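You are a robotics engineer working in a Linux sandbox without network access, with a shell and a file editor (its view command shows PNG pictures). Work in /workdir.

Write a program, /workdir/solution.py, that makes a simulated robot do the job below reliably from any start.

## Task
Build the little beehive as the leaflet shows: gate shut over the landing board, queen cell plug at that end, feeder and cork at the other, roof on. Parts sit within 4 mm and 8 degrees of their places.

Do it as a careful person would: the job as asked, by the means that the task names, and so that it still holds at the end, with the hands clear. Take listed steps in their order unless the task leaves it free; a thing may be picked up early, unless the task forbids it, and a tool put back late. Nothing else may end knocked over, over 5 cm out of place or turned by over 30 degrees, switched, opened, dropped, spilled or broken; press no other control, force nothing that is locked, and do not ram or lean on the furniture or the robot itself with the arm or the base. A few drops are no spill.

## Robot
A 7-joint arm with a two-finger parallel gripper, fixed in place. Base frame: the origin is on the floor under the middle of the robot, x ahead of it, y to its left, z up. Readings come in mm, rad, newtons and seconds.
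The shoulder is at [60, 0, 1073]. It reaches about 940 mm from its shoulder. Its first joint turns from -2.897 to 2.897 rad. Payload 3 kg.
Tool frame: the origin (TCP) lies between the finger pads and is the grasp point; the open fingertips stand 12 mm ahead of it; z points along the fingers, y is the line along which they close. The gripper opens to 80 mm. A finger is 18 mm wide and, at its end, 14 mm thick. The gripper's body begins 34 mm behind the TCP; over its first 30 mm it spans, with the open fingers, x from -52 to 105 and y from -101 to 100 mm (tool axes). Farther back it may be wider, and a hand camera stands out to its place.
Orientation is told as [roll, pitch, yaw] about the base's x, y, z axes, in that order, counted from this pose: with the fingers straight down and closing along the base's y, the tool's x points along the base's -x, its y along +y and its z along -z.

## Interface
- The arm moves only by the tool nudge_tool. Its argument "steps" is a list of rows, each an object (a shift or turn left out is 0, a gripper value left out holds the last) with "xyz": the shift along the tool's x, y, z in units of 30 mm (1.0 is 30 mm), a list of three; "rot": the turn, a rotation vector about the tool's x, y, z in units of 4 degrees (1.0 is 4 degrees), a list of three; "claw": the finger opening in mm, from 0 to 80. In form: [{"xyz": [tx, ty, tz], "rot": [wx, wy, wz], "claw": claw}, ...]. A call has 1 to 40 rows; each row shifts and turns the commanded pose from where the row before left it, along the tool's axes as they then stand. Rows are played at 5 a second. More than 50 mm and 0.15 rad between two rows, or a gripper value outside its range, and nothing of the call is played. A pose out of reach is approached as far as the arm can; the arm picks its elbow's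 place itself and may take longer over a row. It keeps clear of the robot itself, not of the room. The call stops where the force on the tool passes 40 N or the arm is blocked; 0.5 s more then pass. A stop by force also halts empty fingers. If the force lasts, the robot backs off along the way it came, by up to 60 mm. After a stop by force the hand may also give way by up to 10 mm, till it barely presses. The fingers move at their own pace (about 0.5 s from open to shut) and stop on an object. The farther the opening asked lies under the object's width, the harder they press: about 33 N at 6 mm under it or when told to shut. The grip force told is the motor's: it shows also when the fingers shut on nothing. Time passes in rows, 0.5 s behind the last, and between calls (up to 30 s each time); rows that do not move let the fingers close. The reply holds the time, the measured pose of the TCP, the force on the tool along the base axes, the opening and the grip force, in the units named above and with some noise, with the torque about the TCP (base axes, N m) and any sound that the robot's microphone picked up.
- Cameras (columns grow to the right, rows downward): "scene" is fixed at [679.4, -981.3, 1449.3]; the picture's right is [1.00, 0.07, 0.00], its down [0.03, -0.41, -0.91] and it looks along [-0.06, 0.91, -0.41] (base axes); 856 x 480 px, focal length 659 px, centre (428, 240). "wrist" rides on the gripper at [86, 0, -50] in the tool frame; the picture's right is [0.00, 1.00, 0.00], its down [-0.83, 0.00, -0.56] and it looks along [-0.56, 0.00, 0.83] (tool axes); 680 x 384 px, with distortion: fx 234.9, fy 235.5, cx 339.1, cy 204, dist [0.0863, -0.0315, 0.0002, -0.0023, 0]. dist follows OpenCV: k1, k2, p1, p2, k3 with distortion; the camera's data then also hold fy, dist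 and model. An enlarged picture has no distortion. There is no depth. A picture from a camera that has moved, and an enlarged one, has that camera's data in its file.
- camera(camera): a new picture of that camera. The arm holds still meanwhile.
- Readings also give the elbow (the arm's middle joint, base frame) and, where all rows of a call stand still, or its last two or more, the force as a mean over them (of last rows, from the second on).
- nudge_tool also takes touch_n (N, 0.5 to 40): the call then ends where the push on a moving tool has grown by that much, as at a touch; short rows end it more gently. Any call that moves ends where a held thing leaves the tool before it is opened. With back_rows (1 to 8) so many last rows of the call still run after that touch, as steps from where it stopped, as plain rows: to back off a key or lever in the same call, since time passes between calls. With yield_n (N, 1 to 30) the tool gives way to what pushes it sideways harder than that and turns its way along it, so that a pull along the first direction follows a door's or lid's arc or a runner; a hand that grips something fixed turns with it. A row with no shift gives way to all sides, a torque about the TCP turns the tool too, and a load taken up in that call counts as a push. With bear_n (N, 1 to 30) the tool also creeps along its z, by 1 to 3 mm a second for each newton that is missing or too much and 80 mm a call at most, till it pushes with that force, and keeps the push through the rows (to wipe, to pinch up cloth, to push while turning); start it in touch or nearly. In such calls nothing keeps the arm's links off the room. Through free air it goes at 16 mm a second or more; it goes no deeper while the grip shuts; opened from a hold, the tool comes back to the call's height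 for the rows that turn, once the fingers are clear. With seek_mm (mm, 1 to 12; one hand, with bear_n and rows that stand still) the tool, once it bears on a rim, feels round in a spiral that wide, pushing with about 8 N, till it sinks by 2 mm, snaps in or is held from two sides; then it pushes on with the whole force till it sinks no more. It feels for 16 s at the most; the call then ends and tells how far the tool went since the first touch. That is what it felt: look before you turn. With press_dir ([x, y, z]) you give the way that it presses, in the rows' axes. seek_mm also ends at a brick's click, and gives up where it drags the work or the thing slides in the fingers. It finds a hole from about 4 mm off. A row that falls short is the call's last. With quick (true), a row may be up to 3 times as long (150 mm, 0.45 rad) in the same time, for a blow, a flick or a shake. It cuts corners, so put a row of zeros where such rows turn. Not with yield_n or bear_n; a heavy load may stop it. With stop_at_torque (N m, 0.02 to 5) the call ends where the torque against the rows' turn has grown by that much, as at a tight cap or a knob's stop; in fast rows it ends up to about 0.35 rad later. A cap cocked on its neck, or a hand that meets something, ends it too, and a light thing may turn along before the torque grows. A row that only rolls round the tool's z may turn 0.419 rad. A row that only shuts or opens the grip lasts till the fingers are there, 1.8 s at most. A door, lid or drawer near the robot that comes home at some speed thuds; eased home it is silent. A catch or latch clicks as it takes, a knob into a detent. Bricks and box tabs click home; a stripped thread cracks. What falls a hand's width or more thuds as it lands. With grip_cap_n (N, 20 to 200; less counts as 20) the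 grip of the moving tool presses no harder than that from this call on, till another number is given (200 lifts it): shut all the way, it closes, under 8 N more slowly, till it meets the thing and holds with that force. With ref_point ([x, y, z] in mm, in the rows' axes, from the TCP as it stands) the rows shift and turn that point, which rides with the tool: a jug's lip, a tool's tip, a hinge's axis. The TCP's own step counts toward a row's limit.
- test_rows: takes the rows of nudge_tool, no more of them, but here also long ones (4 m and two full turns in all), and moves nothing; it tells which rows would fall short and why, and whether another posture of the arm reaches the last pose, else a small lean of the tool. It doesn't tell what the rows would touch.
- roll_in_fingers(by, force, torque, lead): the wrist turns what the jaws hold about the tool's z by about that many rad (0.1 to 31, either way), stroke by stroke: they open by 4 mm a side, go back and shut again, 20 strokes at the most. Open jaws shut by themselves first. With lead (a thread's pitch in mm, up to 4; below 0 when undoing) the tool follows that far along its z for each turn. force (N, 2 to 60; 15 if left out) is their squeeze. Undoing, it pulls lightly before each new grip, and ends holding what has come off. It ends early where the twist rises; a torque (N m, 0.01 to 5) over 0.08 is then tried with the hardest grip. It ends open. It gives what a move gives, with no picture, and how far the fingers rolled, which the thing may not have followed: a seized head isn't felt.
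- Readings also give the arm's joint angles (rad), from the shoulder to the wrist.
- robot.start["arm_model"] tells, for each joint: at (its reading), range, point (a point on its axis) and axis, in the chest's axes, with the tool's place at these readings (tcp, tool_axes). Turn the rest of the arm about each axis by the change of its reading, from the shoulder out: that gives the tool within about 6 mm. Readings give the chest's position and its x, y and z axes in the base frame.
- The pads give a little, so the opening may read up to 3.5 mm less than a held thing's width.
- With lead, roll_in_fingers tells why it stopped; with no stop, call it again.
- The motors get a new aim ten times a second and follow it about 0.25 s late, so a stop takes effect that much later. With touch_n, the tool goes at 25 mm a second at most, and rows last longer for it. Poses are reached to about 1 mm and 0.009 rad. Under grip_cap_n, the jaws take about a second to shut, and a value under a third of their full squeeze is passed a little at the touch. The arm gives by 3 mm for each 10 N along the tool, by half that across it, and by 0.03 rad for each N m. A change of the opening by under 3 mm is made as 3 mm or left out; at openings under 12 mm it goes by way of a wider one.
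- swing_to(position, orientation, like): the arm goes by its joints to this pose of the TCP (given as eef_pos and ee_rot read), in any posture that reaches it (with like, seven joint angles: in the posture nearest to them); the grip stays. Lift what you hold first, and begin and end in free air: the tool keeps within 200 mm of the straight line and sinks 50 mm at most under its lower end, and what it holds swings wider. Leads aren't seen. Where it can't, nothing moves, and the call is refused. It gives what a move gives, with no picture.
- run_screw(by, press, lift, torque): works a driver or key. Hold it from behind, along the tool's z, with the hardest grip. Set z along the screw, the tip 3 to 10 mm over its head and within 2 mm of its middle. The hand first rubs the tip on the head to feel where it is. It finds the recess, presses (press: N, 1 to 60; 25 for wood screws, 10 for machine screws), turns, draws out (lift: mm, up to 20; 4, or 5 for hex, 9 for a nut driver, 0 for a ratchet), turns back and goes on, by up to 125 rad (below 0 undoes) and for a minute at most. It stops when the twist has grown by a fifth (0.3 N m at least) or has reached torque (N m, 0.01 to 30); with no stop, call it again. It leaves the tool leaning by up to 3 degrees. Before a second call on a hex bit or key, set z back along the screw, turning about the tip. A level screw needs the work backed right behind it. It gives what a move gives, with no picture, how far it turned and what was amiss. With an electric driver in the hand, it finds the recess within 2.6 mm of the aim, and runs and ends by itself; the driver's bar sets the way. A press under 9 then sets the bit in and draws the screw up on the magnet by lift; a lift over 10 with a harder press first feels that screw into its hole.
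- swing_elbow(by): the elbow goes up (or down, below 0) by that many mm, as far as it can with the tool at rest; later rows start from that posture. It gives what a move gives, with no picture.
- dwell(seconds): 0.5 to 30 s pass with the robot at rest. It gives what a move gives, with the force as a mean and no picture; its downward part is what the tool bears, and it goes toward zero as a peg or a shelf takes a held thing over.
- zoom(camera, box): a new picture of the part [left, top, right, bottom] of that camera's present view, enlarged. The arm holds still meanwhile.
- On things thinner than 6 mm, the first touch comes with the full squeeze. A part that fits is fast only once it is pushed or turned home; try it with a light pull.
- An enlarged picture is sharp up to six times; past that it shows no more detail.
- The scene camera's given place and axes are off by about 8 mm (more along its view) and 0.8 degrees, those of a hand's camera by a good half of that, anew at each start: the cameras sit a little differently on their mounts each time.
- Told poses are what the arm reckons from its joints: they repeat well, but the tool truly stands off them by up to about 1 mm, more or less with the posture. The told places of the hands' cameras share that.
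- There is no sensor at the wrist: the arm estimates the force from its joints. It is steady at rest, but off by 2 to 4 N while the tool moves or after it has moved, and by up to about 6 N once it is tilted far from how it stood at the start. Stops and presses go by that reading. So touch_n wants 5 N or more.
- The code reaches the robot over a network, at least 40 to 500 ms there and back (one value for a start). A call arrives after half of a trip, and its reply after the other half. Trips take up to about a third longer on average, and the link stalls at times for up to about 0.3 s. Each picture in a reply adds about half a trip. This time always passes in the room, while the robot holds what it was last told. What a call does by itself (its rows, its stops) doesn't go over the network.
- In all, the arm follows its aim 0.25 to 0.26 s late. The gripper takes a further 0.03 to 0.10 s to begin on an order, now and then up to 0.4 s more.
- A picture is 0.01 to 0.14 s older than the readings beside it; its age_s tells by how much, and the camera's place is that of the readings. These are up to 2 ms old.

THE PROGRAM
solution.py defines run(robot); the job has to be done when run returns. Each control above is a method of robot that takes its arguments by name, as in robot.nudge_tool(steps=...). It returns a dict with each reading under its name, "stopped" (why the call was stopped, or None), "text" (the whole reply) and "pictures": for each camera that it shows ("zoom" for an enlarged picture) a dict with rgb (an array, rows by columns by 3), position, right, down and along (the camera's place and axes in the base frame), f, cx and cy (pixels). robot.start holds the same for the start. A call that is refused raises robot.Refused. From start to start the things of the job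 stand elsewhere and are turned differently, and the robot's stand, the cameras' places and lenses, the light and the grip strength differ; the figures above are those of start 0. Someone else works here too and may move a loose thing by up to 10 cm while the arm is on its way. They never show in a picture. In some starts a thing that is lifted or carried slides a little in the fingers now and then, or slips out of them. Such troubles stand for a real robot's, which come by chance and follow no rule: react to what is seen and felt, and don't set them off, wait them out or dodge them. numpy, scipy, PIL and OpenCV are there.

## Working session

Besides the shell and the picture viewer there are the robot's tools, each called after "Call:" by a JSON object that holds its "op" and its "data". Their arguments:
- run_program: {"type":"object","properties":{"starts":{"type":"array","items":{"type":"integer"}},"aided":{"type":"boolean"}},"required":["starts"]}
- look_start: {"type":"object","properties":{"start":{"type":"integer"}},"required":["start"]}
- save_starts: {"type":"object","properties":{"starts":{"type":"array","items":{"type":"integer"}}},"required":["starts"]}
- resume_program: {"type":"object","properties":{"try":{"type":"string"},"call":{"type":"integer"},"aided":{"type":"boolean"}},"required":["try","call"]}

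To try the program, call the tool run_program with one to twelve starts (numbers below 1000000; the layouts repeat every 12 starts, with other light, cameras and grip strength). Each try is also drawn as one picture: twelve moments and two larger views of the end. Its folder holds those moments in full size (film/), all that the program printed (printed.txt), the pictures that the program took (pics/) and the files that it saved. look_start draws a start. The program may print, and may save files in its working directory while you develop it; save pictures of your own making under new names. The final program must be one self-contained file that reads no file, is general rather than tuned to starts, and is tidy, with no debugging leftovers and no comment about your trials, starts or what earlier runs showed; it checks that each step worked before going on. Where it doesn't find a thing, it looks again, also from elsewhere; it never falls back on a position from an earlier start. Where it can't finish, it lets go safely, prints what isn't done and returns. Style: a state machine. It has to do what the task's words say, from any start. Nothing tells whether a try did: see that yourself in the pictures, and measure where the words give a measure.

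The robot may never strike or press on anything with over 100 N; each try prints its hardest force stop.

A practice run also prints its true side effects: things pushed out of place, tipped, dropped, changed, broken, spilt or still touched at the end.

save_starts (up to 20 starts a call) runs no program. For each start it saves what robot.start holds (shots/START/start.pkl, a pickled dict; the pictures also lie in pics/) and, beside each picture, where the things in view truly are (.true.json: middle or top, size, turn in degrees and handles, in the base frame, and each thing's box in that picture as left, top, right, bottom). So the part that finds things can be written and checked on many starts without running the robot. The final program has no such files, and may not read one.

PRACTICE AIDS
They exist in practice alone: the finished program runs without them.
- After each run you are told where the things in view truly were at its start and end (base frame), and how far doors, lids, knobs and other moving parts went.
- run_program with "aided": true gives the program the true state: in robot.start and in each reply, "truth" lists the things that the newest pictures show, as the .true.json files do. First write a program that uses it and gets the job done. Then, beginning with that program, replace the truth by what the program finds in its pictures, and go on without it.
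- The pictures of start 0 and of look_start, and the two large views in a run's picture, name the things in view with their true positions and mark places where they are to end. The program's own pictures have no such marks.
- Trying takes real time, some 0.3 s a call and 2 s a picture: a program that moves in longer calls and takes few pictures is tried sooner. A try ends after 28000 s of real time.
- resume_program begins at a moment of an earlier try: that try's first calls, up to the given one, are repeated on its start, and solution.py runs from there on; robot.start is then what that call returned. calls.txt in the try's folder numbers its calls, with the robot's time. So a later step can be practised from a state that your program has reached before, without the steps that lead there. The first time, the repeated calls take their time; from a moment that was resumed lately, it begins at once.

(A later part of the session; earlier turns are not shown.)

```bash
cd /workdir && cat src/10_* src/20_* src/30_*
```

```text
"""Builds the little beehive.

Lengths are in mm, angles in degrees unless a name says otherwise, and poses
are 4x4 matrices.  Every part has a solid model that is fitted to the edges in
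the wrist camera's pictures.  A state machine follows the leaflet's steps and
checks each one in a fresh picture before it goes on.
"""
import collections
import contextlib
import dataclasses
import functools
import heapq
import itertools

import cv2
import numpy as np
from scipy.optimize import least_squares
from scipy.spatial.transform import Rotation

# ---------------------------------------------------------------- geometry

UP = np.array([0.0, 0.0, 1.0])


def shift(x=0.0, y=0.0, z=0.0):
    pose = np.eye(4)
    pose[:3, 3] = x, y, z
    return pose


def twist(six):
    """The pose for a shift (mm) and a rotation vector (rad)."""
    pose = shift(*six[:3])
    pose[:3, :3] = Rotation.from_rotvec(six[3:]).as_matrix()
    return pose


def untwist(pose):
    return np.r_[pose[:3, 3], Rotation.from_matrix(pose[:3, :3]).as_rotvec()]


def turn(axis, degrees):
    i, j = {"x": (1, 2), "y": (2, 0), "z": (0, 1)}[axis]
    c, s = np.cos(np.radians(degrees)), np.sin(np.radians(degrees))
    pose = np.eye(4)
    pose[i, i], pose[i, j], pose[j, i], pose[j, j] = c, -s, s, c
    return pose


def inv(pose):
    back = np.eye(4)
    back[:3, :3] = pose[:3, :3].T
    back[:3, 3] = -pose[:3, :3].T @ pose[:3, 3]
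    return back


def apply(pose, points):
    return np.asarray(points, float) @ pose[:3, :3].T + pose[:3, 3]


def unit(vectors):
    return vectors / np.maximum(np.linalg.norm(vectors, axis=-1, keepdims=True), 1e-9)


def cross(a, b):
    return np.array([a[1] * b[2] - a[2] * b[1], a[2] * b[0] - a[0] * b[2], a[0] * b[1] - a[1] * b[0]])


def heading(vector):
    return np.degrees(np.arctan2(vector[1], vector[0]))


def angle_between(a, b):
    return np.degrees(np.arccos(np.clip(unit(a) @ unit(b), -1, 1)))


def apart(a, b):
    """The distance and the angle between two poses."""
    six = untwist(inv(a) @ b)
    return np.linalg.norm(six[:3]), np.degrees(np.linalg.norm(six[3:]))


def blend(a, b, share):
    """The pose on the straight way from a to b."""
    return a @ twist(untwist(inv(a) @ b) * share)


def raised(pose, height):
    return shift(z=height) @ pose


def levelled(pose):
    """The upright pose with the same place and heading."""
    return shift(*pose[:3, 3]) @ turn("z", heading(pose[:3, 0]))


class Prism:
    """A convex outline drawn out along z, on the way to which it may grow or shrink by the taper."""

    def __init__(self, outline, bottom, top, paint, taper=1.0):
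        self.outline, self.paint = np.array(outline, float), paint
        self.bottom, self.top, self.taper = bottom, top, taper
        self.round = len(outline) > 4
        foot = np.c_[self.outline, np.full(len(outline), bottom)]
        sides = unit(np.cross(np.roll(foot, -1, 0) - foot, foot * (taper - 1, taper - 1, 0) + (top - bottom) * UP))
        self.normals = np.vstack([sides, -UP, UP])
        self.offsets = np.r_[(sides * foot).sum(1), -bottom, top]

    def edges(self):
        """Yields the two ends, the two faces' normals and whether the edge is only a limb."""
        for k, here in enumerate(self.outline):
            there = self.outline[(k + 1) % len(self.outline)]
            side = self.normals[k]
            yield np.r_[here, self.bottom], np.r_[there, self.bottom], side, -UP, False
            yield np.r_[here * self.taper, self.top], np.r_[there * self.taper, self.top], side, UP, False
            before = self.normals[(k - 1) % len(self.outline)]
            yield np.r_[here, self.bottom], np.r_[here * self.taper, self.top], side, before, self.round

    def faces(self, spacing):
        """Yields points spread over the faces, clear of the edges, each with its normal."""
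        low, high = np.r_[self.outline.min(0), self.bottom], np.r_[self.outline.max(0), self.top]
        counts = np.maximum(np.round((high - low) / spacing), 1)
        grid = [a + (b - a) * (np.arange(n) + 0.5) / n for a, b, n in zip(low, high, counts)]
        for x, y in itertools.product(*grid[:2]):
            if (self.normals[:-2, :2] @ (x, y) < self.offsets[:-2] - 0.9).all():
                yield np.r_[x, y, self.bottom, -UP]
                yield np.r_[x, y, self.top, UP]
        for k in range(0, len(self.outline), 3 if self.round else 1):
            here, there = self.outline[k], self.outline[(k + 1) % len(self.outline)]
            count = max(1, round(np.linalg.norm(there - here) / spacing))
            for share, z in itertools.product((np.arange(count) + 0.5) / count, grid[2]):
                yield np.r_[here + share * (there - here), z, self.normals[k]]

    def distance(self, points):
        """A lower bound of the distance from the points; negative inside."""
        return (points @ self.normals.T - self.offsets).max(1)

    def hides(self, points, eye):
        """Which points have this solid between them and the eye."""
        start = points @ self.normals.T - self.offsets + 0.15
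        slope = (self.normals @ eye - self.offsets + 0.15) - start
        slope[abs(slope) < 1e-9] = 1e-9
        crossing = -start / slope
        enter = np.where(slope < 0, crossing, 0).max(1)
        leave = np.where(slope > 0, crossing, 1).min(1)
        return enter < leave


def box(x, y, z, paint=None):
    """A box from three ranges; a single number is a width about zero."""
    (x0, x1), (y0, y1), (z0, z1) = (sorted(r) if np.ndim(r) else (-r / 2, r / 2) for r in (x, y, z))
    return Prism([(x0, y0), (x1, y0), (x1, y1), (x0, y1)], z0, z1, paint)


def disc(diameter, z, paint=None, x=0.0, y=0.0, taper=1.0):
    around = np.linspace(0, 2 * np.pi, 24, endpoint=False)
    return Prism(np.c_[np.cos(around), np.sin(around)] * diameter / 2 + (x, y), *z, paint, taper)


def turned(profile, paint=None):
    """The solids of a turned piece, from its diameters at rising heights."""
    return [disc(a, (low, high), paint, taper=b / a) for (a, low), (b, high) in zip(profile, profile[1:])]


class Shape:
    """A union of prisms, with points along its outer edges, round its marks and over its skin."""

    def __init__(self, solids, paint=None, marks=(), spacing=2.5):
        self.solids, self.marks = solids, marks
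        rows = []
        for solid in list(solids) + list(marks):
            for a, b, first, second, limb in solid.edges():
                if solid in marks:
                    if second[2] < 1:
                        continue
                    first = UP
                count = max(1, int(round(np.linalg.norm(b - a) / spacing)))
                for share in (np.arange(count) + 0.5) / count:
                    rows.append(np.r_[a + share * (b - a), unit(b - a), first, second, limb])
        rows = np.array(rows)
        points, first, second = rows[:, :3], rows[:, 6:9], rows[:, 9:12]
        is_mark = (first == second).all(1)
        outer = np.ones(len(rows), bool)
        for probe in (first + second, first - 0.5 * second, second - 0.5 * first):
            outer &= self.distance(points + 0.1 * probe) > 0
        rows = rows[outer | is_mark]
        self.points, self.tangents = rows[:, :3], rows[:, 3:6]
        self.first, self.second, self.limb = rows[:, 6:9], rows[:, 9:12], rows[:, 12] > 0
        self.low, self.high = self.points.min(0), self.points.max(0)
        self.middle = (self.low + self.high) / 2
        self.radius = np.linalg.norm(self.points - self.middle, axis=1).max()
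        faces = [(row, solid.paint or paint) for solid in solids for row in solid.faces(3 * spacing)]
        rows = np.array([row for row, _ in faces])
        outer = self.distance(rows[:, :3] + 0.1 * rows[:, 3:]) > 0
        for mark in marks:
            outer &= mark.distance(rows[:, :3]) > 1
        self.skin, self.normals = rows[outer, :3], rows[outer, 3:]
        self.paints = np.array([name for _, name in faces])[outer]
        self.cloud = np.vstack([self.points[::2], self.skin])

    def distance(self, points):
        return np.min([solid.distance(points) for solid in self.solids], axis=0)

    def hides(self, points, eye):
        hidden = np.zeros(len(points), bool)
        rays = points - eye
        nearest = np.clip(rays @ (self.middle - eye) / (rays * rays).sum(1), 0, 1)
        near = np.linalg.norm(eye + nearest[:, None] * rays - self.middle, axis=1) < self.radius + 2
        if near.any():
            hidden[near] = np.any([solid.hides(points[near], eye) for solid in self.solids], axis=0)
        return hidden

    def facing(self, eye):
        """Which edge points can show from the eye, if nothing is in between."""
        rays = eye - self.points
        first, second = (rays * self.first).sum(1) > 0, (rays * self.second).sum(1) > 0
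        return np.where(self.limb, first != second, first | second)


def separation(a, a_pose, b, b_pose, limit):
    """How far two shapes are apart, up to the limit; negative where they overlap."""
    relative = inv(b_pose) @ a_pose
    if np.linalg.norm(apply(relative, a.middle) - b.middle) < a.radius + b.radius + limit:
        for points, shape in ((apply(relative, a.cloud), b), (apply(inv(relative), b.cloud), a)):
            near = points[((points > shape.low - max(limit, 0)) & (points < shape.high + max(limit, 0))).all(1)]
            if len(near):
                limit = min(limit, shape.distance(near).min())
    return limit

# ---------------------------------------------------------------- the kit

SIGNS = (1, -1)
RACKS = {"wall rack": {"blue": (0,), "side": (69.8, 139.9)}, "frame rack": {"frame": (-65, 0, 65)}}
WALLS, PEGS = ("side", "blue", "entrance"), ("plug", "cork")
RACKED, SMALL = (*WALLS, "frame"), ("stand", *PEGS)
FLOOR_TOP, POST_TOP, BLOCK_TOP = 24.0, 152.0, 30.0


def hive_shape():
    solids = [box(162, 178.2, (14, FLOOR_TOP)), box(100, (-119, -89.3), (16, FLOOR_TOP), "yellow")]
    post = [((57.3, 81), (65.3, 89.1)), ((72.3, 81), (59.3, 65.3)),
            ((51.3, 59.75), (59.3, 67.8)), ((51.3, 57.3), (80.3, 89.1))]
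    for a, b, (x, y) in itertools.product(SIGNS, SIGNS, post):
        solids.append(box(np.multiply(x, a), np.multiply(y, b), (FLOOR_TOP, POST_TOP)))
    return Shape(solids, "pine")


def side_shape():
    ends = [-64.45] + [y + side for y in (-45, -15, 15, 45) for side in (-5.9, 5.9)] + [64.45]
    teeth = [box(ends[k:k + 2], 10.8, (90, 99.8)) for k in range(0, 10, 2)]
    return Shape([box(128.9, 10.8, (0, 90))] + teeth, "green")


def entrance_shape():
    solids = [box(112.9, 10.8, (14, 127.9))]
    for a in SIGNS:
        solids += [box((13 * a, 56.45 * a), 10.8, (0, 14)),
                   box((18.8 * a, 26 * a), (-11.9, -5.4), (0, 55.7), "metal"),
                   box((13 * a, 26 * a), (-14.6, -11.9), (0, 55.7), "metal")]
    return Shape(solids, "yellow", spacing=2)


def frame_shape():
    bars = [box((49 * a, 55 * a), 14, (0, 75)) for a in SIGNS]
    return Shape(bars + [box(110, 13.9, (75, 83.8)), box(142, 9.8, (76, 83.8)),
                         box(98, 14, (0, 6)), box(98, 3, (6, 75), "wax")], "pine")


def feeder_shape():
    solids = [box(95, 15, (0, 2))]
    for a in SIGNS:
        solids += [box(99.4, (7.5 * a, 9.7 * a), (0, 83.8)), box((47.5 * a, 49.7 * a), 15, (0, 83.8)),
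                   box((49.7 * a, 70.9 * a), 9.8, (76, 83.8))]
    return Shape(solids, "red")


def cover_shape():
    lips = [box((72.6 * a, 80.6 * a), 57.1, (0, 8)) for a in SIGNS]
    return Shape(lips + [box(161.2, 57.1, (8, 15.8))], "oak", [disc(12, (8, 15.8))])


def roof_shape():
    solids = [box(181, 197, (24, 27.8), "metal"), box(167, 183, (21, 24)), box(69.6, 15.6, (27.8, 52), "teak")]
    for a in SIGNS:
        solids += [box((83.5 * a, 90.5 * a), 197, (0, 24)), box(167, (91.5 * a, 98.5 * a), (0, 24))]
    return Shape(solids, "rust", spacing=3)


def stand_shape():
    screws = [disc(6.3, (0, 21.5), x=15 * a, y=9 * b) for a in SIGNS for b in SIGNS]
    return Shape([box(50, (3.3 * a, 15 * a), (0, 21.5)) for a in SIGNS], "pine", screws, spacing=2)


def block_shape():
    holes = [disc(12.5, (0, 29.8), x=30 * a) for a in SIGNS]
    screws = [disc(6.3, (0, 29.8), x=52 * a, y=10.8 * a) for a in SIGNS]
    return Shape([box(120, 36, (0, 29.8))], "pine", holes + screws)


def rack_shape(width, ends):
    return Shape([box(width, ends[k:k + 2], (0, 18)) for k in range(0, len(ends), 2)], "pine", spacing=4)


SHAPES = {
    "hive": hive_shape(),
    "side": side_shape(),
    "entrance": entrance_shape(),
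    "blue": Shape([box(112.9, 10.8, (0, 127.9))], "blue"),
    "gate": Shape([box(35.9, 5, (0, 89.8)), box(15.8, (-17.6, -2.5), (68, 87.7), "teak")], "metal", spacing=1.5),
    "frame": frame_shape(),
    "feeder": feeder_shape(),
    "cover": cover_shape(),
    "plug": Shape(turned([(20, 0), (20, 12), (17.8, 14)]) + turned([(10, -10), (11, -8), (11, 0)])
                  + turned([(4, -28), (8, -23), (8.6, -10)], "cell"), "amber", spacing=1.5),
    "cork": Shape(turned([(20.2, 0), (21, 10), (18, 14)]) + turned([(9.2, -8), (11, -5.5), (11, 0)]), "cork",
                  spacing=1.5),
    "roof": roof_shape(),
    "stand": stand_shape(),
    "block": block_shape(),
    "wall rack": rack_shape(109, (-18.4, -6.5, 6.5, 63.3, 76.3, 133.2, 146.6, 214, 245, 256.4)),
    "frame rack": rack_shape(99, (-152, -140.4, -118.8, -73, -56.9, -8.1, 8.1, 56.9, 73.3, 84.7)),
    "leaflet": Shape([box(420, 2, (0, 306))], "metal", spacing=5),
    "easel": Shape([box(470, (-2, 22), (0, 330))], "metal", spacing=6),
}


def laid(kind, axis="x", degrees=0, spin=0):
    """The pose of a thing that is spun and tipped over like this and rests on the plane z = 0."""
    pose = turn(axis, degrees) @ turn("z", spin)
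    return raised(pose, -apply(pose, SHAPES[kind].points)[:, 2].min())


# How things stand on the table, and how else they may come to rest, the more usual ways first.
STANCES = {kind: np.eye(4) for kind in SHAPES}
STANCES.update(gate=laid("gate", "x", 77.5), plug=laid("plug", "x", 90), cork=laid("cork", "x", 90),
               leaflet=laid("leaflet", "x", -30))
RESTS = {kind: [stance] for kind, stance in STANCES.items()}
RESTS["gate"] += [laid("gate", "x", 100), laid("gate", "x", -90), np.eye(4),
                  *(laid("gate", "x", 90, 57 * a) for a in SIGNS)]
RESTS["plug"] += [laid("plug", "x", angle) for angle in (76.3, 180)]
RESTS["cork"] += [laid("cork", "x", angle) for angle in (0, 55, 180)]
USUAL_RESTS = {"gate": 4, "wall rack": 0, "frame rack": 0}
ON_END = {"side": 90, "entrance": 90, "blue": 90, "frame": 78.1, "feeder": 74.4}
LEANS = {"gate": 3, "plug": 0.3, "cork": 0.3, "leaflet": 1, "side": 0.5, "entrance": 0.5, "blue": 0.5, "frame": 0.5}


def finger_solids(gap, margin=0.0):
    steps = ((0, 14.4, -6, 12, 18), (8, 18, -10, -6, 19), (10, 20.2, -14, -10, 19), (11, 22.3, -18, -14, 20),
             (11, 25.5, -34, -18, 22))
    return [box(width + 2 * margin, np.multiply((gap / 2 + inner - margin, gap / 2 + outer + margin), a),
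                (back - margin, front + margin))
            for a in SIGNS for inner, outer, back, front, width in steps]


@functools.lru_cache(None)
def hand_shape(gap):
    """The gripper in the tool frame, with its camera and the wrist behind it."""
    solids = [box(38, 202, (-64, -34)), box(58, 204, (-115, -64)), box((-53, -29), 26, (-81, -43)),
              box((70, 106), 26, (-84, -49)), box((28, 70), 12, (-100, -68)), disc(104, (-260, -115))]
    return Shape(solids + finger_solids(gap), spacing=4)


@functools.lru_cache(None)
def blind_shape(gap):
    """What the gripper hides from its own camera."""
    return Shape([box(42, 204, (-64, -32))] + finger_solids(gap, 1.5), spacing=20)
# ---------------------------------------------------------------- the arm

DOWN = turn("y", 180)
UPPER_ARM, FOREARM, WRIST_OFFSET, HAND_LENGTH, LINK_RADIUS = 326.6, 392.8, 88.0, 207.0, 62.0
FOREARM_SKEW, STRUT_OFFSET, CLOSEST_WRIST = 0.212, 70.0, 290.0
FINGERTIP = 12.0
MAX_ROWS = 40


class Setback(Exception):
    """A step did not work out and has to be begun again."""


def tool_pose(reply):
    return shift(*reply["eef_pos"]) @ twist(
        np.r_[0, 0, 0, Rotation.from_euler("xyz", reply["ee_rot"]).as_rotvec()]) @ DOWN


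def rows_through(start, poses):
    rows = []
    for a, b in zip([start] + poses, poses):
        step = untwist(inv(a) @ b)
        rows.append({"xyz": (step[:3] / 30).tolist(), "rot": (np.degrees(step[3:]) / 4).tolist()})
    return rows


def divide(start, poses, step, angle=7.5):
    """The way through the poses in steps no longer than given."""
    way = []
    for a, b in zip([start] + poses, poses):
        distance, rotation = apart(a, b)
        count = int(np.ceil(max(distance / step, rotation / angle) - 1e-6))
        way += [blend(a, b, (k + 1) / count) for k in range(count)]
    return way or poses[-1:]


class Arm:
    """Moves the tool through poses in the base frame and keeps the latest readings."""

    def __init__(self, robot):
        self.robot = robot
        self.shoulder = np.add(robot.start["chest position"], robot.start["arm_model"]["point"][0])
        self.note(robot.start)
        self.aim = self.pose

    def note(self, reply):
        self.pose = tool_pose(reply)
        self.gap, self.squeeze = reply["finger_gap"], reply["grasp_force"]
        self.joints, self.elbow = np.array(reply["joint angles"]), np.array(reply["elbow"])
        self.stopped = reply["stopped"]

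    def follow(self, way, rest=0, **options):
        """Plays one row for each pose; tells whether the tool got to the last."""
        way = way + way[-1:] * rest
        for first in range(0, len(way), MAX_ROWS):
            part = way[first:first + MAX_ROWS]
            start = self.aim
            reply = self.robot.nudge_tool(steps=rows_through(start, part), **options)
            self.note(reply)
            distance, rotation = apart(self.pose, part[-1])
            short = "out of reach" in reply["text"] and (distance > 3 or rotation > 1.5)
            self.aim = self.pose if self.stopped or short else part[-1]
            if self.stopped and "row's line" in self.stopped:
                self.aim = min(divide(start, part, 0.25, 1),
                               key=lambda pose: np.linalg.norm(pose[:3, 3] - self.pose[:3, 3]))
            if self.stopped or short or distance > 15 or rotation > 5:
                log("  off", self.polar(part[-1]), six(inv(part[-1]) @ self.pose), np.round(self.leeway(part[-1])), self.joints)
                return False
        return True

    def move(self, *poses, speed=150, rest=0, **options):
        """Goes straight from pose to pose."""
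        return self.follow(divide(self.aim, list(poses), speed / 5), rest, **options)

    def go(self, *poses, **options):
        """A move that has to arrive."""
        if not self.move(*poses, **options):
            raise Setback(f"the arm did not arrive ({self.stopped or 'out of reach'})")

    def feel(self, pose, force=6, speed=20):
        """Goes straight towards the pose until something is touched."""
        length = apart(self.aim, pose)[0]
        near = blend(self.aim, pose, max(0, 1 - 9 / max(length, 1)))
        way = divide(self.aim, [near], speed / 5) if length > 9 else []
        return self.follow(way + divide(near, [pose], 1.5), touch_n=force)

    def fingers(self, opening):
        """Opens or shuts the fingers; where a stop halts them, they are told again."""
        for _ in range(3):
            self.note(self.robot.nudge_tool(steps=[{"claw": float(np.clip(opening, 0, 80))}]))
            if not self.stopped:
                return
            self.aim = self.pose

    def raise_elbow(self):
        """Brings the elbow back up if it has drifted to the side."""
        if np.linalg.norm(self.elbow - self.shoulder - self.posture(self.pose)[1]) > 35:
            log("  elbow", self.joints, (self.elbow - self.shoulder - self.posture(self.pose)[1]).round())
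            self.note(self.robot.swing_elbow(by=300))
            log("  elbow", self.joints, (self.elbow - self.shoulder - self.posture(self.pose)[1]).round())

    def untwine(self):
        """Takes the arm, by its joints, out of a twisted posture; the tool must be high over everything."""
        bearing, _, height, *_ = self.polar(self.pose)
        pose = self.from_polar([bearing, 560, height, 0, 0, 45])
        orientation = Rotation.from_matrix((pose @ DOWN)[:3, :3]).as_euler("xyz")
        self.note(self.robot.swing_to(position=pose[:3, 3].tolist(), orientation=orientation.tolist(),
                                      like=[np.radians(bearing), 0.1, 0, 2, 0, 1.1, -0.8]))
        self.aim = self.pose

    def posture(self, pose):
        """The wrist and the elbow, seen from the shoulder, and the axes of the forearm and of the wrist's hinge."""
        axis = pose[:3, 2]
        flange = pose[:3, 3] - HAND_LENGTH * axis - self.shoulder
        hinge = unit(cross(UP, flange))
        for _ in range(3):
            wrist = flange - WRIST_OFFSET * unit(cross(axis, hinge))
            length, left = np.linalg.norm(wrist), unit(cross(UP, wrist))
            slope = np.arccos(min(1, (FOREARM ** 2 + length ** 2 - UPPER_ARM ** 2) / (2 * FOREARM * length)))
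            link, forearm = ((np.cos(angle) * wrist + np.sin(angle) * cross(left, wrist)) / length
                             for angle in (slope, slope + FOREARM_SKEW))
            hinge = cross(forearm, axis)
            hinge = unit(hinge + (0.1 + max(0, -hinge @ left)) * left)
        return wrist, wrist - FOREARM * link, forearm, hinge

    def leeway(self, pose):
        """How far the arm is, in mm or degrees, from being stretched, from being cramped and from its roll's stops."""
        wrist, _, forearm, hinge = self.posture(pose)
        axis, left, length = pose[:3, 2], unit(cross(UP, wrist)), np.linalg.norm(wrist)
        bend = np.degrees(np.arctan2(cross(forearm, axis) @ left, forearm @ axis))
        sideways = np.degrees(abs(np.arcsin(axis @ left)))
        cramp = min(length - CLOSEST_WRIST, bend + 18, 12 + 1.5 * max(bend, 0) - sideways)
        roll = self.polar(pose)[5]
        roll += (np.degrees(np.arctan2(pose[:3, 0] @ -hinge, pose[:3, 1] @ hinge)) - roll + 180) % 360 - 180
        return UPPER_ARM + FOREARM - length, cramp, 164 - abs(roll - 45)

    def links(self, pose):
        """Points along the middle of the forearm and of the strut on its left side."""
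        wrist, elbow, forearm, hinge = self.posture(pose)
        strut = wrist + STRUT_OFFSET * hinge
        return self.shoulder + np.vstack([np.linspace(wrist, elbow, 10), np.linspace(strut, strut - 150 * forearm, 5)])

    def polar(self, pose):
        """Bearing, radius, height, the lean in the frame of that bearing, and the roll about the tool."""
        offset = pose[:3, 3] - self.shoulder
        bearing = heading(offset)
        local = turn("z", -bearing) @ pose
        axis = cross(-UP, local[:3, 2])
        lean = unit(axis) * np.radians(angle_between(-UP, local[:3, 2]))
        roll = heading((inv(twist(np.r_[0, 0, 0, lean])) @ local @ DOWN)[:3, 0])
        return np.array([bearing, np.hypot(*offset[:2]), pose[2, 3], lean[0], lean[1], (roll + 135) % 360 - 135])

    def from_polar(self, values):
        bearing, radius, height, lean_x, lean_y, roll = values
        return (shift(*self.shoulder[:2]) @ turn("z", bearing) @ shift(radius, 0, height)
                @ twist([0, 0, 0, lean_x, lean_y, 0]) @ turn("z", roll) @ DOWN)

    def within_reach(self, pose, spare=12):
        """The pose, moved towards the robot or away from it as far as it has to be."""
        values = self.polar(pose)
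        while self.leeway(self.from_polar(values))[1] < 0 and values[1] < 700:
            values[1] += 10
        while self.leeway(self.from_polar(values))[0] < spare and values[1] > 300:
            values[1] -= 5
        return self.from_polar(values)

    def arc(self, start, goal):
        """Poses on a way round the shoulder that keeps the last joint within its range."""
        a, b = self.polar(start), self.polar(goal)
        change = b - a
        length = np.linalg.norm([np.radians(change[0]) * (a[1] + b[1]) / 2, change[1], change[2]])
        count = int(np.ceil(max(length / 130, abs(change[5]) / 35, np.linalg.norm(change[3:5]) / 0.4, 1e-6)))
        return [self.within_reach(self.from_polar(a + change * k / count), 6) for k in range(1, count)] + [goal]

    def can_follow(self, poses):
        """Asks the robot whether it would reach the poses, one after the other."""
        try:
            reply = self.robot.test_rows(steps=rows_through(self.aim, poses[:MAX_ROWS]))
        except self.robot.Refused:
            return False
        return "would fall short" not in reply
```

```bash
cd /workdir && cat src/40_* src/50_*
```

```text
# ---------------------------------------------------------------- pictures

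PIXEL_CENTRE = 0.5


def camera_pose(picture):
    left, _, right = np.linalg.svd(np.c_[picture["right"], picture["down"], picture["along"]])
    pose = shift(*picture["position"])
    pose[:3, :3] = left @ right
    return pose


class Camera:
    """The wrist camera: where it is told to sit on the tool, and how it truly stands off that."""

    def __init__(self, robot, arm):
        self.robot, self.arm = robot, arm
        self.lens = robot.start["pictures"]["wrist"]
        self.size = np.array(self.lens["rgb"].shape[1::-1], float)
        self.seat = inv(arm.pose) @ camera_pose(self.lens)
        self.seats = [untwist(self.seat)]
        self.error = np.eye(4)
        self.table_tone = np.zeros(3)

    def shoot(self, points=None):
        """An enlarged picture round the points, or of nearly all that is in view."""
        low, high = np.array([70.0, 20.0]), self.size - (70, 56)
        if points is not None:
            local = apply(inv(self.arm.aim @ self.seat @ self.error), points)
            spots = local[:, :2] / np.maximum(local[:, 2:], 10) * self.lens["f"] + (self.lens["cx"], self.lens["cy"])
            low, high = (np.clip(corner, (70, 5), self.size - (70, 40)) for corner in (spots.min(0), spots.max(0)))
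        half = self.size / 2 * np.clip(((high - low) / self.size).max() * 1.08, 0.25, 0.9)
        middle = np.clip((low + high) / 2, half + 0.5, self.size - half - 0.5)
        reply = self.robot.zoom(camera="wrist", box=np.r_[middle - half, middle + half].tolist())
        view = View(reply["pictures"]["zoom"], self, self.arm.gap)
        if len(self.seats) < 14:
            self.seats.append(untwist(inv(self.arm.pose) @ view.told))
            self.seat = twist(np.mean(self.seats, axis=0))
        self.arm.aim = view.tool
        return view


class View:
    """One picture with its camera."""

    def __init__(self, picture, camera, gap):
        self.camera, self.hand = camera, blind_shape(round(gap))
        self.told = camera_pose(picture)
        self.focal = picture["f"]
        self.centre = np.array([picture["cx"], picture["cy"]]) - PIXEL_CENTRE
        self.image = cv2.GaussianBlur(picture["rgb"].astype(np.float32), (0, 0), 0.7)
        self.size = np.array(self.image.shape[1::-1])
        self.paintings = {}

    def tones(self):
        """The picture's tones, about as sharp as a chart can hold."""
        return tone(cv2.GaussianBlur(self.image, (0, 0), self.focal / 500))

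    def mask(self, bodies):
        """White where the picture shows neither the fingers nor the bodies, else black."""
        mask = np.full(self.image.shape[:2], 255, np.uint8)
        for shape, pose in [(self.hand, self.tool)] + [(body.shape, body.pose_in(self)) for body in bodies]:
            for solid in shape.solids:
                corners = apply(pose, [(x, y, z) for x, y in solid.outline for z in (solid.bottom, solid.top)])
                if apply(inv(self.pose), corners)[:, 2].min() > 5:
                    cv2.fillConvexPoly(mask, cv2.convexHull(self.project(corners)[0].astype(np.int32)), 0)
        return mask

    def painted(self, paint):
        if paint not in self.paintings:
            self.paintings[paint] = np.uint8(255 * likeness(self.tones - np.float32(self.camera.table_tone), paint))
        return self.paintings[paint]

    @property
    def pose(self):
        return self.told @ self.camera.error

    @property
    def tool(self):
        return self.told @ inv(self.camera.seat)

    def project(self, points):
        """The points' pixels, and whether they lie in the picture."""
        local = apply(inv(self.pose), points)
        spots = local[..., :2] / np.maximum(local[..., 2:], 1) * self.focal + self.centre
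        return spots, (local[..., 2] > 15) & (spots > 3).all(-1) & (spots < self.size - 4).all(-1)

    def shows(self, points, bodies):
        """Which points lie in the picture and are hidden neither by the hand nor by the bodies."""
        seen = self.project(points)[1]
        for shape, pose in [(self.hand, self.tool)] + [(body.shape, body.pose_in(self)) for body in bodies]:
            if seen.any():
                back = inv(pose)
                seen[seen] = ~shape.hides(apply(back, points[seen]), apply(back, self.pose[:3, 3]))
        return seen

    def sample(self, spots):
        spots = np.asarray(spots, np.float32)
        return cv2.remap(self.image, spots[..., 0], spots[..., 1], cv2.INTER_CUBIC, borderMode=cv2.BORDER_REPLICATE)


class Body:
    """A thing in the room.  While it is held, its pose is told in the tool frame."""

    def __init__(self, kind, pose=np.eye(4)):
        self.kind, self.shape, self.pose = kind, SHAPES[kind], pose
        self.held = self.lost = False
        self.riders = []

    @property
    def middle(self):
        return apply(self.pose, self.shape.middle)

    @property
    def pivot(self):
        return shift() if self.held else shift(*self.middle)

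    def base_in(self, view):
        return view.tool if self.held else np.eye(4)

    def pose_in(self, view):
        return self.base_in(view) @ self.pose

    def put(self, pose):
        """Gives the body a new pose and takes along what is built onto it."""
        change = pose @ inv(self.pose)
        for body in [self, *self.riders]:
            body.pose = twist(untwist(change @ body.pose))

    def twin(self, pose):
        """A body like this one, with all that is built onto it, at another pose."""
        twin = Body(self.kind, pose)
        twin.riders = [Body(rider.kind, pose @ inv(self.pose) @ rider.pose) for rider in self.riders]
        return twin

    def adjust(self, six):
        self.put(self.pivot @ twist(six) @ inv(self.pivot) @ self.pose)

# ---------------------------------------------------------------- fitting models to pictures

PROFILE_STEP = 0.5


def spread(x, y, z, about_x, about_y, about_z):
    """How unsure a pose is, in mm and degrees."""
    return np.r_[x, y, z, np.radians([about_x, about_y, about_z])]


def on_table(distance, angle):
    return spread(distance, distance, 0.2, 0.02, 0.02, angle)


class Outline:
    """The edges that a body should show in a view, and the contrast that is found across them."""

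    def __init__(self, body, view, others):
        self.body, self.view = body, view
        pose = body.pose_in(view)
        seen = body.shape.facing(apply(inv(pose), view.pose[:3, 3]))
        seen[seen] = view.shows(apply(pose, body.shape.points[seen]), {body, *others})
        self.points, self.tangents = body.shape.points[seen], body.shape.tangents[seen]
        spots, ahead = self.spots(), self.spots(0.5)
        clear = np.linalg.norm(ahead - spots, axis=1) > 0.12 * view.focal / self.local()[:, 2]
        self.points, self.tangents = self.points[clear], self.tangents[clear]

    def local(self):
        return apply(inv(self.view.pose) @ self.body.pose_in(self.view), self.points)

    def spots(self, along=0.0):
        return self.view.project(apply(self.body.pose_in(self.view), self.points + along * self.tangents))[0]

    def scan(self, reach):
        """Reads the picture across every edge point, so many pixels to both sides."""
        self.start = self.spots()
        along = unit(self.spots(0.5) - self.start)
        self.across = np.c_[-along[:, 1], along[:, 0]]
        steps = np.arange(-np.ceil(reach) - 1, np.ceil(reach) + 1.1, PROFILE_STEP)
        line = self.start[:, None] + steps[:, None] * self.across[:, None]
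        left, middle, right = (self.view.sample(line + side * along[:, None]) for side in (-1.2, 0, 1.2))
        mean = (left + middle + right) / 3
        self.steps = steps[1:-1]
        self.slope = np.linalg.norm(mean[:, 2:] - mean[:, :-2], axis=2)
        skew = np.linalg.norm(left - right, axis=2)[:, 1:-1] / 2.4
        contrast = np.maximum(self.slope - 1.2 * skew, 0) / (mean[:, 1:-1].mean(2) + 40)
        peaks = (self.slope >= np.roll(self.slope, 1, 1)) & (self.slope > np.roll(self.slope, -1, 1))
        peaks[:, [0, -1]] = False
        self.strength = np.where(peaks, contrast ** 2 / (contrast ** 2 + 0.035 ** 2), 0).astype(np.float32)

    def offsets(self, width):
        """How far across each point the likeliest edge lies, and how much it counts."""
        now = ((self.spots() - self.start) * self.across).sum(1)
        merit = self.strength * np.exp(-0.5 * ((self.steps - now[:, None]) / width) ** 2)
        rows, best = np.arange(len(now)), np.clip(merit.argmax(1), 1, len(self.steps) - 2)
        before, peak, after = (self.slope[rows, best + k] for k in (-1, 0, 1))
        fine = np.clip((before - after) / np.minimum(before - 2 * peak + after, -1e-6), -1, 1) * PROFILE_STEP / 2
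        return self.steps[best] + fine - now, self.strength[rows, best]

    def rates(self, mover):
        """How the points move across their edges with the mover's pose and with the camera's."""
        local = self.local()
        pull = np.c_[self.across, -(self.across * local[:, :2]).sum(1) / local[:, 2]] * self.view.focal / local[:, 2:]
        to_pivot = inv(mover.base_in(self.view) @ mover.pivot) @ self.view.pose
        turned = pull @ to_pivot[:3, :3].T
        return np.c_[turned, np.cross(apply(to_pivot, local), turned)], -np.c_[pull, np.cross(local, pull)]


def outlines_of(body, views, others):
    group = [body, *body.riders]
    lines = [Outline(member, view, [*others, *group]) for member in group for view in views]
    return [line for line in lines if len(line.points) >= 8]


def feel_out(body, views, others, doubt):
    """Tries many poses round the body's present one and moves it to the one with most edges."""
    lines = outlines_of(body, views, others)
    if not lines:
        return
    for line in lines:
        line.scan(1)
    rates = np.vstack([line.rates(body)[0] for line in lines]) * doubt
    reach = np.clip(2.5 * np.quantile(np.linalg.norm(rates, axis=1), 0.9), 4, 70)
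    for line in lines:
        line.scan(reach)
    random = np.random.default_rng(0)
    picks = random.permutation(len(rates))[:350]
    strength, rates = np.vstack([line.strength for line in lines])[picks], rates[picks].astype(np.float32)
    strength[:, [0, -1]] = 0
    tries, width = np.vstack([np.zeros(6), random.normal(size=(4000, 6))]), 0.3
    for _ in range(6):
        blur = max(0.8, width * reach / 8) / PROFILE_STEP
        soft = cv2.GaussianBlur(strength, (0, 1), blur) * blur * np.sqrt(2 * np.pi)
        columns = (tries.astype(np.float32) @ rates.T / PROFILE_STEP + soft.shape[1] / 2).astype(int)
        found = np.minimum(soft, 1)[np.arange(len(rates)), np.clip(columns, 0, soft.shape[1] - 1)]
        best = tries[np.argsort(0.004 * (tries ** 2).sum(1) - found.mean(1))[:40]]
        tries, width = np.vstack([best, np.repeat(best, 25, 0) + width * random.normal(size=(1000, 6))]), width * 0.6
    body.adjust(best[0] * doubt)


def settle(doubts, views, others, camera_doubt=None):
    """Least squares on the nearest edges for the poses of the bodies and, if asked, for the camera's seat."""
    bodies, camera = list(doubts), views[0].camera
    scales = np.concatenate(list(doubts.values()) + [np.zeros(6) if camera_doubt is None else camera_doubt])
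    total = np.zeros(len(scales))
    for widths in ((2.0, 1.5, 1.2), (1.0, 0.8, 0.8)):
        lines = [(body, line) for body in bodies for line in outlines_of(body, views, [*others, *bodies])]
        for _, line in lines:
            line.scan(3 * widths[0])
        for width in widths:
            matrix, vector = np.eye(len(scales)), -total
            for body, line in lines:
                offsets, weights = line.offsets(width)
                weights = weights / (1 + (offsets / (0.6 * width)) ** 2) * 2
                first = 6 * bodies.index(body)
                rates = np.zeros((len(offsets), len(scales)))
                rates[:, first:first + 6], rates[:, -6:] = line.rates(body)
                rates *= scales
                matrix, vector = matrix + rates.T @ (rates * weights[:, None]), vector + rates.T @ (offsets * weights)
            step = np.linalg.solve(matrix, vector)
            total = total + step
            for body, six in zip(bodies, (step * scales).reshape(-1, 6)):
                body.adjust(six)
            camera.error = camera.error @ twist((step * scales)[-6:])


def edge_share(body, views, others):
    """The share of the body's edges that the pictures have where they should be."""
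    found = []
    for line in outlines_of(body, views, others):
        line.scan(3)
        offsets, weights = line.offsets(1.0)
        found.append(weights * np.exp(-0.5 * (offsets / 0.9) ** 2))
    return float(np.concatenate(found).mean()) if found else 0.0


def fit(body, views, others, doubt):
    """Moves the body to where the pictures show it; tells how well it fits there."""
    feel_out(body, views, others, doubt)
    settle({body: doubt}, views, others)
    return edge_share(body, views, others)


def fit_either(body, views, others, narrow, wide, margin=0.07):
    """Fits the body within the narrow doubt, unless the wide one does better by the margin; tells whether it did."""
    start = body.pose
    share, pose = fit(body, views, others, narrow), body.pose
    body.put(start)
    if fit(body, views, others, wide) > share + margin:
        return True
    body.put(pose)
    return False


# ---------------------------------------------------------------- searching the table

CELL, LAYER = 2.5, 6.0

# Tones of upward faces relative to the table's (redness, yellowness, brightness) and how much they vary.
PAINTS = {
    "table": ((0.0, 0.0, -0.1), (0.08, 0.12, 0.35)),
    "pine": ((-0.10, -0.01, 0.44), (0.05, 0.07, 0.25)),
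    "oak": ((0.01, 0.14, 0.26), (0.05, 0.08, 0.2)),
    "teak": ((0.08, 0.04, -0.21), (0.08, 0.1, 0.3)),
    "cork": ((0.0, 0.04, 0.46), (0.05, 0.07, 0.3)),
    "amber": ((-0.03, 0.98, 0.17), (0.1, 0.4, 0.6)),
    "cell": ((0.03, 0.28, 0.23), (0.07, 0.14, 0.35)),
    "metal": ((-0.22, -0.29, 0.45), (0.09, 0.11, 0.7)),
    "green": ((-0.66, -0.17, 0.02), (0.17, 0.15, 0.6)),
    "blue": ((-0.66, -0.68, 0.07), (0.17, 0.17, 0.6)),
    "red": ((0.56, -0.14, -0.32), (0.2, 0.15, 0.6)),
    "rust": ((0.42, -0.08, -0.3), (0.2, 0.15, 0.6)),
    "yellow": ((-0.06, 0.72, 0.25), (0.1, 0.25, 0.6)),
    "wax": ((-0.1, 0.45, 0.3), (0.1, 0.2, 0.5)),
}


def tone(rgb):
    """Redness and yellowness, largely free of shading, and brightness."""
    red, green, blue = np.moveaxis(np.log(np.maximum(rgb, 0) + 4), -1, 0)
    light = (red + green + blue) / 3
    return np.stack([red - green + 0.15 * light, green - blue + 0.15 * light, light], -1)


def likeness(tones, paint):
    middle, width = np.float32(PAINTS[paint])
    return np.exp(-0.5 * (((tones - middle) / width) ** 2).sum(-1))


def paint_share(body, views, others):
    """How much of the body's skin has the right colour in the pictures."""
    found = []
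    for view in views:
< truncated lines 333-340 >
...)]
    return float(np.concatenate(found).mean()) if found else 0.0


@functools.lru_cache(None)
def stencil(kind, way):
    """What shows of a resting thing from straight above: its edges, its skin and the table round it."""
    shape, rest = SHAPES[kind], RESTS[kind][way]
    eye = apply(inv(rest), 5000 * UP)
    edges = shape.facing(eye) & ~shape.hides(shape.points, eye) & (abs(shape.tangents @ rest[2, :3]) < 0.95)
    skin = (shape.normals @ rest[2, :3] > 0.4) & ~shape.hides(shape.skin, eye)
    picks = []
    for shown, points, count in ((edges, shape.points, 56), (skin, shape.skin, 32)):
        shown = np.flatnonzero(shown & (apply(rest, points)[:, 2] < POST_TOP + 5))
        picks.append(np.random.default_rng(0).permutation(shown)[:count])
    centre = shift(*-apply(rest, shape.middle)[:2]) @ rest
    low, high = apply(centre, shape.points).min(0)[:2] - 9, apply(centre, shape.points).max(0)[:2] + 9
    ring = [(*low + (high - low) * np.array(share) / 4, 0) for share in itertools.product(range(5), repeat=2)
            if {0, 4} & set(share)]
    return (centre, apply(centre, shape.points[picks[0]]), shape.tangents[picks[0]] @ rest[:3, :3].T,
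            np.vstack([apply(centre, shape.skin[picks[1]]), ring]), [*shape.paints[picks[1]], *["table"] * len(ring)])


class Chart:
    """What several views show on level planes over a square of the table, but for the known bodies."""

    def __init__(self, views, known, middle, half, table):
        self.views, self.table = views, table
        self.masks = [cv2.erode(view.mask(known), np.ones((5, 5))) for view in views]
        self.corner, self.count = np.array(middle[:2]) - half, int(2 * half / CELL)
        self.maps = {}

    def warp(self, view, image, height):
        plane = inv(view.pose) @ shift(*self.corner, self.table + height)
        lens = np.array([[view.focal, 0, view.centre[0]], [0, view.focal, view.centre[1]], [0, 0, 1]])
        matrix = lens @ (plane[:3, [0, 1, 3]] * (CELL, CELL, 1))
        return cv2.warpPerspective(image, matrix, (self.count, self.count),
                                   flags=cv2.INTER_LINEAR | cv2.WARP_INVERSE_MAP)

    def mean(self, level, draw):
        """The mean over the views of what draw makes of each."""
        masks = [self.warp(view, mask, level * LAYER) == 255 for view, mask in zip(self.views, self.masks)]
        count = np.sum(masks, axis=0, dtype=np.float32) + 0.7
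        return sum(draw(view) * mask for view, mask in zip(self.views, masks)) / count

    def painted(self, level, paint):
        if (level, paint) not in self.maps:
            self.maps[level, paint] = self.mean(
                level, lambda view: np.float32(self.warp(view, view.painted(paint), level * LAYER)) / 255)
        return self.maps[level, paint]

    def edges(self, level):
        """The strength of edges, as two maps for the cosine and the sine of twice their normal's heading."""
        def draw(view):
            flat = self.warp(view, view.tones, level * LAYER)
            dx, dy = (cv2.Sobel(flat, -1, *order, scale=0.125) for order in ((1, 0), (0, 1)))
            xx, yy, xy = (cv2.transform(a * b, np.ones((1, 3))) for a, b in ((dx, dx), (dy, dy), (dx, dy)))
            return np.array([xx - yy, 2 * xy]) / (xx + yy + 0.05 ** 2)

        if (level, "edges") not in self.maps:
            self.maps[level, "edges"] = [cv2.GaussianBlur(part, (0, 0), 0.8) for part in self.mean(level, draw)]
        return self.maps[level, "edges"]

    def add(self, total, image, offset, weight):
        x, y = np.round(offset[:2] / CELL).astype(int)
        if max(abs(x), abs(y)) < self.count:
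            rows, columns = (slice(max(0, -k), self.count - max(0, k)) for k in (y, x))
            shifted = image[rows.start + y:rows.stop + y, columns.start + x:columns.stop + x]
            total[rows, columns] += np.float32(weight) * shifted

    def candidates(self, kind, way, count):
        """The likeliest poses of a thing that rests in this way."""
        centre, edges, tangents, skin, paints = stencil(kind, way)
        best, best_yaw = np.full((2, self.count, self.count), -9, np.float32)
        steps = int(np.clip(np.linalg.norm(edges[:, :2], axis=1).max() * 0.8, 24, 90))
        for yaw in np.arange(steps) * 360 / steps:
            total = np.zeros_like(best)
            for point, tangent in zip(apply(turn("z", yaw), edges), tangents):
                double = np.radians(2 * (heading(tangent) + yaw + 90))
                for image, weight in zip(self.edges(round(point[2] / LAYER)), (np.cos(double), np.sin(double))):
                    self.add(total, image, point, weight / len(edges))
            for point, paint in zip(apply(turn("z", yaw), skin), paints):
                self.add(total, self.painted(round(point[2] / LAYER), paint), point, 1.2 / len(skin))
            best_yaw[total > best], best = yaw, np.maximum(best, total)
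        for _ in range(count):
            y, x = np.unravel_index(best.argmax(), best.shape)
            yield shift(*self.corner + np.array([x, y]) * CELL, self.table) @ turn("z", best_yaw[y, x]) @ centre
            cv2.circle(best, (int(x), int(y)), 5 if kind in SMALL else 8, -9, -1)


class Clues:
    """What one view shows of a shape's paints and of edges, and how far off the known bodies are in it."""

    def __init__(self, view, shape, others, near):
        self.view, self.eye, picks = view, view.pose[:3, 3], np.random.default_rng(0).permutation
        skin = picks(len(shape.skin))[:80]
        edges = np.r_[picks(np.flatnonzero(~shape.limb))[:50], picks(np.flatnonzero(shape.limb))[:100]]
        self.limb, grain = shape.limb[edges], view.focal / np.linalg.norm(self.eye - near)
        points = shape.skin[skin], shape.points[edges], shape.points[edges] + shape.tangents[edges]
        self.points = np.vstack(points) - shape.middle
        self.normals = np.vstack([shape.normals[skin], shape.first[edges], shape.second[edges]])
        self.parts = np.cumsum([len(skin), len(edges)])
        paints, self.layers = np.unique(shape.paints[skin], return_inverse=True)
        tones = view.tones - np.float32(view.camera.table_tone)
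        maps = [(np.maximum(likeness(tones, paint), likeness(tones + np.float32(0.6 * UP), paint)) - 0.3)
                * (view.mask([body for body in others if paint in body.shape.paints]) > 0) for paint in paints]
        self.paints = np.array([cv2.GaussianBlur(image, (0, 0), 1.5) for image in maps])
        slopes = cv2.Sobel(view.tones, -1, 1, 0, scale=0.125) + 1j * cv2.Sobel(view.tones, -1, 0, 1, scale=0.125)
        edges = (slopes ** 2).sum(2) / ((abs(slopes) ** 2).sum(2) + 0.04 ** 2)
        self.edges = cv2.GaussianBlur(edges.real, (0, 0), 2) + 1j * cv2.GaussianBlur(edges.imag, (0, 0), 2)
        known = np.vstack([apply(body.pose, body.shape.cloud) for body in others])
        pixels, inside = view.project(known)
        depth = np.full(view.image.shape[:2], 999, np.float32)
        np.minimum.at(depth, tuple(pixels[inside].astype(int).T[::-1]),
                      np.linalg.norm(known[inside] - self.eye, axis=1))
        depth = cv2.erode(depth, np.ones([int(9 * grain)] * 2))
        self.depth = np.where(view.mask(others), 999, depth) * (view.mask([]) > 0)

    def worth(self, middles, turns):
        """How well the view bears out each of many poses, given by the middle and the transposed rotation."""
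        spots = middles[:, None] + self.points @ turns
        pixels, inside = self.view.project(spots)
        x, y = np.moveaxis(pixels * inside[..., None], -1, 0).astype(int)
        seen = inside & (np.linalg.norm(spots - self.eye, axis=2) < self.depth[y, x])
        facing = np.maximum((turns @ unit(self.eye - middles)[..., None])[..., 0] @ self.normals.T, 0)
        skin, edge, ahead = np.split(np.arange(len(self.points)), self.parts)
        along = unit(pixels[:, ahead] - pixels[:, edge]) @ (1, -1j)
        edges = -(self.edges[y[:, edge], x[:, edge]] * along ** 2).real - 0.1
        first, second = facing[:, edge] > 0, facing[:, ahead] > 0
        edges *= seen[:, edge] * np.where(self.limb, 3 * (first != second), first | second)
        return (3 * (self.paints[self.layers, y[:, skin], x[:, skin]] * seen[:, skin] * facing[:, skin]).mean(1)
                + edges.sum(1) / 25)


def tumbles(shape, views, others, low, high, count=10):
    """The poses, tilted in any way and with the middle between the corners, that the views bear out best."""
    random, clues = np.random.default_rng(0), [Clues(view, shape, others, (low + high) / 2) for view in views]

    def worth(middles, turns):
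        turns = turns.inv().as_matrix()
        sunk = np.maximum(low[2] - middles[:, 2] - (turns[..., 2] @ clues[0].points.T).min(1), 0)
        return np.mean([clue.worth(middles, turns) for clue in clues], axis=0) - sunk / 100

    middles, turns = random.uniform(low, high, (12000, 3)), Rotation.random(12000, random)
    best = np.argsort(-worth(middles, turns))
    for width, keep in zip(np.geomspace(1, 0.08, 24), np.geomspace(250, 30, 24).astype(int)):
        picks = np.repeat(best[:keep], 16)
        steps = random.normal(size=(len(picks), 6)) * width * spread(*[shape.radius / 6] * 3, 20, 20, 20)
        steps[::16] = 0
        middles, turns = middles[picks] + steps[:, :3], Rotation.from_rotvec(steps[:, 3:]) * turns[picks]
        scores = worth(middles, turns)
        best = scores.reshape(-1, 16).argmax(1) + 16 * np.arange(keep)
        best = best[np.argsort(-scores[best])]
    poses = []
    for pose in (twist(np.r_[middles[k], turns[k].as_rotvec()]) for k in best):
        if all(max(apart(pose, other)) > 10 for other in poses):
            poses.append(pose)
    return [pose @ shift(*-shape.middle) for pose in poses[:count]]


def merit_of(body, views, others):
    """How well edges and colours bear the body's pose out: about 1 if they do, under 0.5 if not."""
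    others = [other for other in {*others, *body.riders} if other is not body]
    shown = max([view.shows(apply(body.pose_in(view), body.shape.points), others).sum() for view in views] + [0])
    enough = min(0.35 * len(body.shape.points), 120)
    paint = paint_share(body, views, others)
    vivid = min(1, paint / 0.3) if body.kind == "plug" else 1
    return (edge_share(body, views, others) + 0.5 * paint) * min(1, shown / enough) * vivid


def best_views(body, views, others, count):
    """The views that show most of the body."""
    points = apply(body.pose, body.shape.points[::5])
    worth = [view.shows(points, others).mean() * view.focal / np.linalg.norm(view.pose[:3, 3] - body.middle)
             for view in views]
    return [views[k] for k in np.argsort(worth)[::-1][:count] if worth[k] > 0.1 * max(worth)]


def guesses(kind, chart, others, count, fallen):
    """Poses worth trying: in the holders that the thing belongs in, and wherever the chart suggests."""
    for other in others:
        if other.kind == "block" and kind in PEGS:
            yield from (other.pose @ shift(30 * side, 0, BLOCK_TOP) for side in SIGNS)
        if {other.kind, kind} == {"gate", "stand"} and other.pose[2, 2] > 0.9:
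            yield from (levelled(other.pose) @ turn("z", yaw) for yaw in (0, 180))
        for slot, yaw in itertools.product(RACKS.get(kind, {}).get(other.kind, ()), (0, 180)):
            yield levelled(other.pose) @ turn("z", yaw) @ shift(y=-slot)
    for way in range(len(RESTS[kind]) if fallen else USUAL_RESTS.get(kind, 1)):
        for pose in chart.candidates(kind, way, count + (5 if kind in ("hive", "leaflet", *SMALL) else 2)):
            yield pose
            if kind in ("gate", *PEGS):
                middle = shift(*apply(pose, SHAPES[kind].middle))
                yield middle @ turn("z", 180) @ inv(middle) @ pose


def search(model, chart, others, count=1, fallen=False):
    """The things like the model that fit the chart's views best, each with its merit."""
    kind, tried = model.kind, []
    for pose in guesses(kind, chart, others, count, fallen):
        body = model.twin(pose)
        views = best_views(body, chart.views, others, 4)
        if not views:
            continue
        fit(body, views, others, spread(4, 4, 1.5, *[LEANS.get(kind, 0.1)] * 2, 4))
        rise = apply(body.pose, body.shape.points)[:, 2].min() - apply(pose, body.shape.points)[:, 2].min()
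        gaps = {other: separation(body.shape, body.pose, other.shape, other.pose, 12) for other in others}
        if all(gap > -4 for other, gap in gaps.items() if other.kind != "block" or kind not in PEGS):
            on_easel = any(gap < 12 for other, gap in gaps.items() if other.kind == "easel" and kind == "gate")
            tried.append((merit_of(body, views, others) - 0.06 * max(0, abs(rise) - 2.5) - 0.35 * on_easel, body))
    found = []
    for merit, body in sorted(tried, key=lambda pair: -pair[0]):
        if all(np.linalg.norm(body.middle - other.middle) > 40 for _, other in found):
            found.append((merit, body))
    return found[:count]


def uncovered(body, others):
    """The share of the body that has nothing over it."""
    points, sky = apply(body.pose, body.shape.points[::5]), body.middle + 2000 * UP
    covered = [other.shape.hides(apply(inv(other.pose), points), apply(inv(other.pose), sky)) for other in others]
    return 1 - np.any(covered, axis=0).mean()


def search_fallen(model, views, others, low, high):
    """Ways in which a thing like the model may lie, lean or hang between the corners, each with its merit."""
    found = []
    for pose in tumbles(model.shape, views, others, low, high):
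        body = model.twin(pose)
        for doubt in (4, 2):
            fit(body, views, others, spread(*[doubt] * 6))
        if body.kind in PEGS:
            body.pose = body.pose @ turn("z", heading(body.pose[2]) - 90)
        if body.kind == "blue" and body.pose[2, 2] < 0:
            body.pose = body.pose @ shift(z=body.shape.high[2]) @ turn("x", 180)
        gap = apply(body.pose, body.shape.points)[:, 2].min() - low[2]
        for other in others:
            gap = separation(body.shape, body.pose, other.shape, other.pose, gap)
        found.append((merit_of(body, views, others) - 0.05 * np.clip(abs(gap) - 2.5, 0, 8), body))
    return found


def face_rails(wall, views, others):
    """Turns the entrance wall's model round if the rails show on its plain face."""
    spots = np.array([(22 * a, -5.6, z) for a in SIGNS for z in (30, 37, 44, 51)])
    yellow = []
    for side in SIGNS:
        points, found = apply(wall.pose, spots * (1, side, 1)), [0.35]
        plain = Body("blue", wall.pose)
        for view in views:
            seen = view.shows(points, [plain, *(body for body in others if body is not wall)])
            if seen.any():
                tones = tone(view.sample(view.project(points[seen])[0][None])[0]) - view.camera.table_tone
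                found += list(tones[:, 1])
        yellow.append(np.mean(found))
    if yellow[0] > yellow[1]:
        wall.pose = wall.pose @ turn("z", 180)
```

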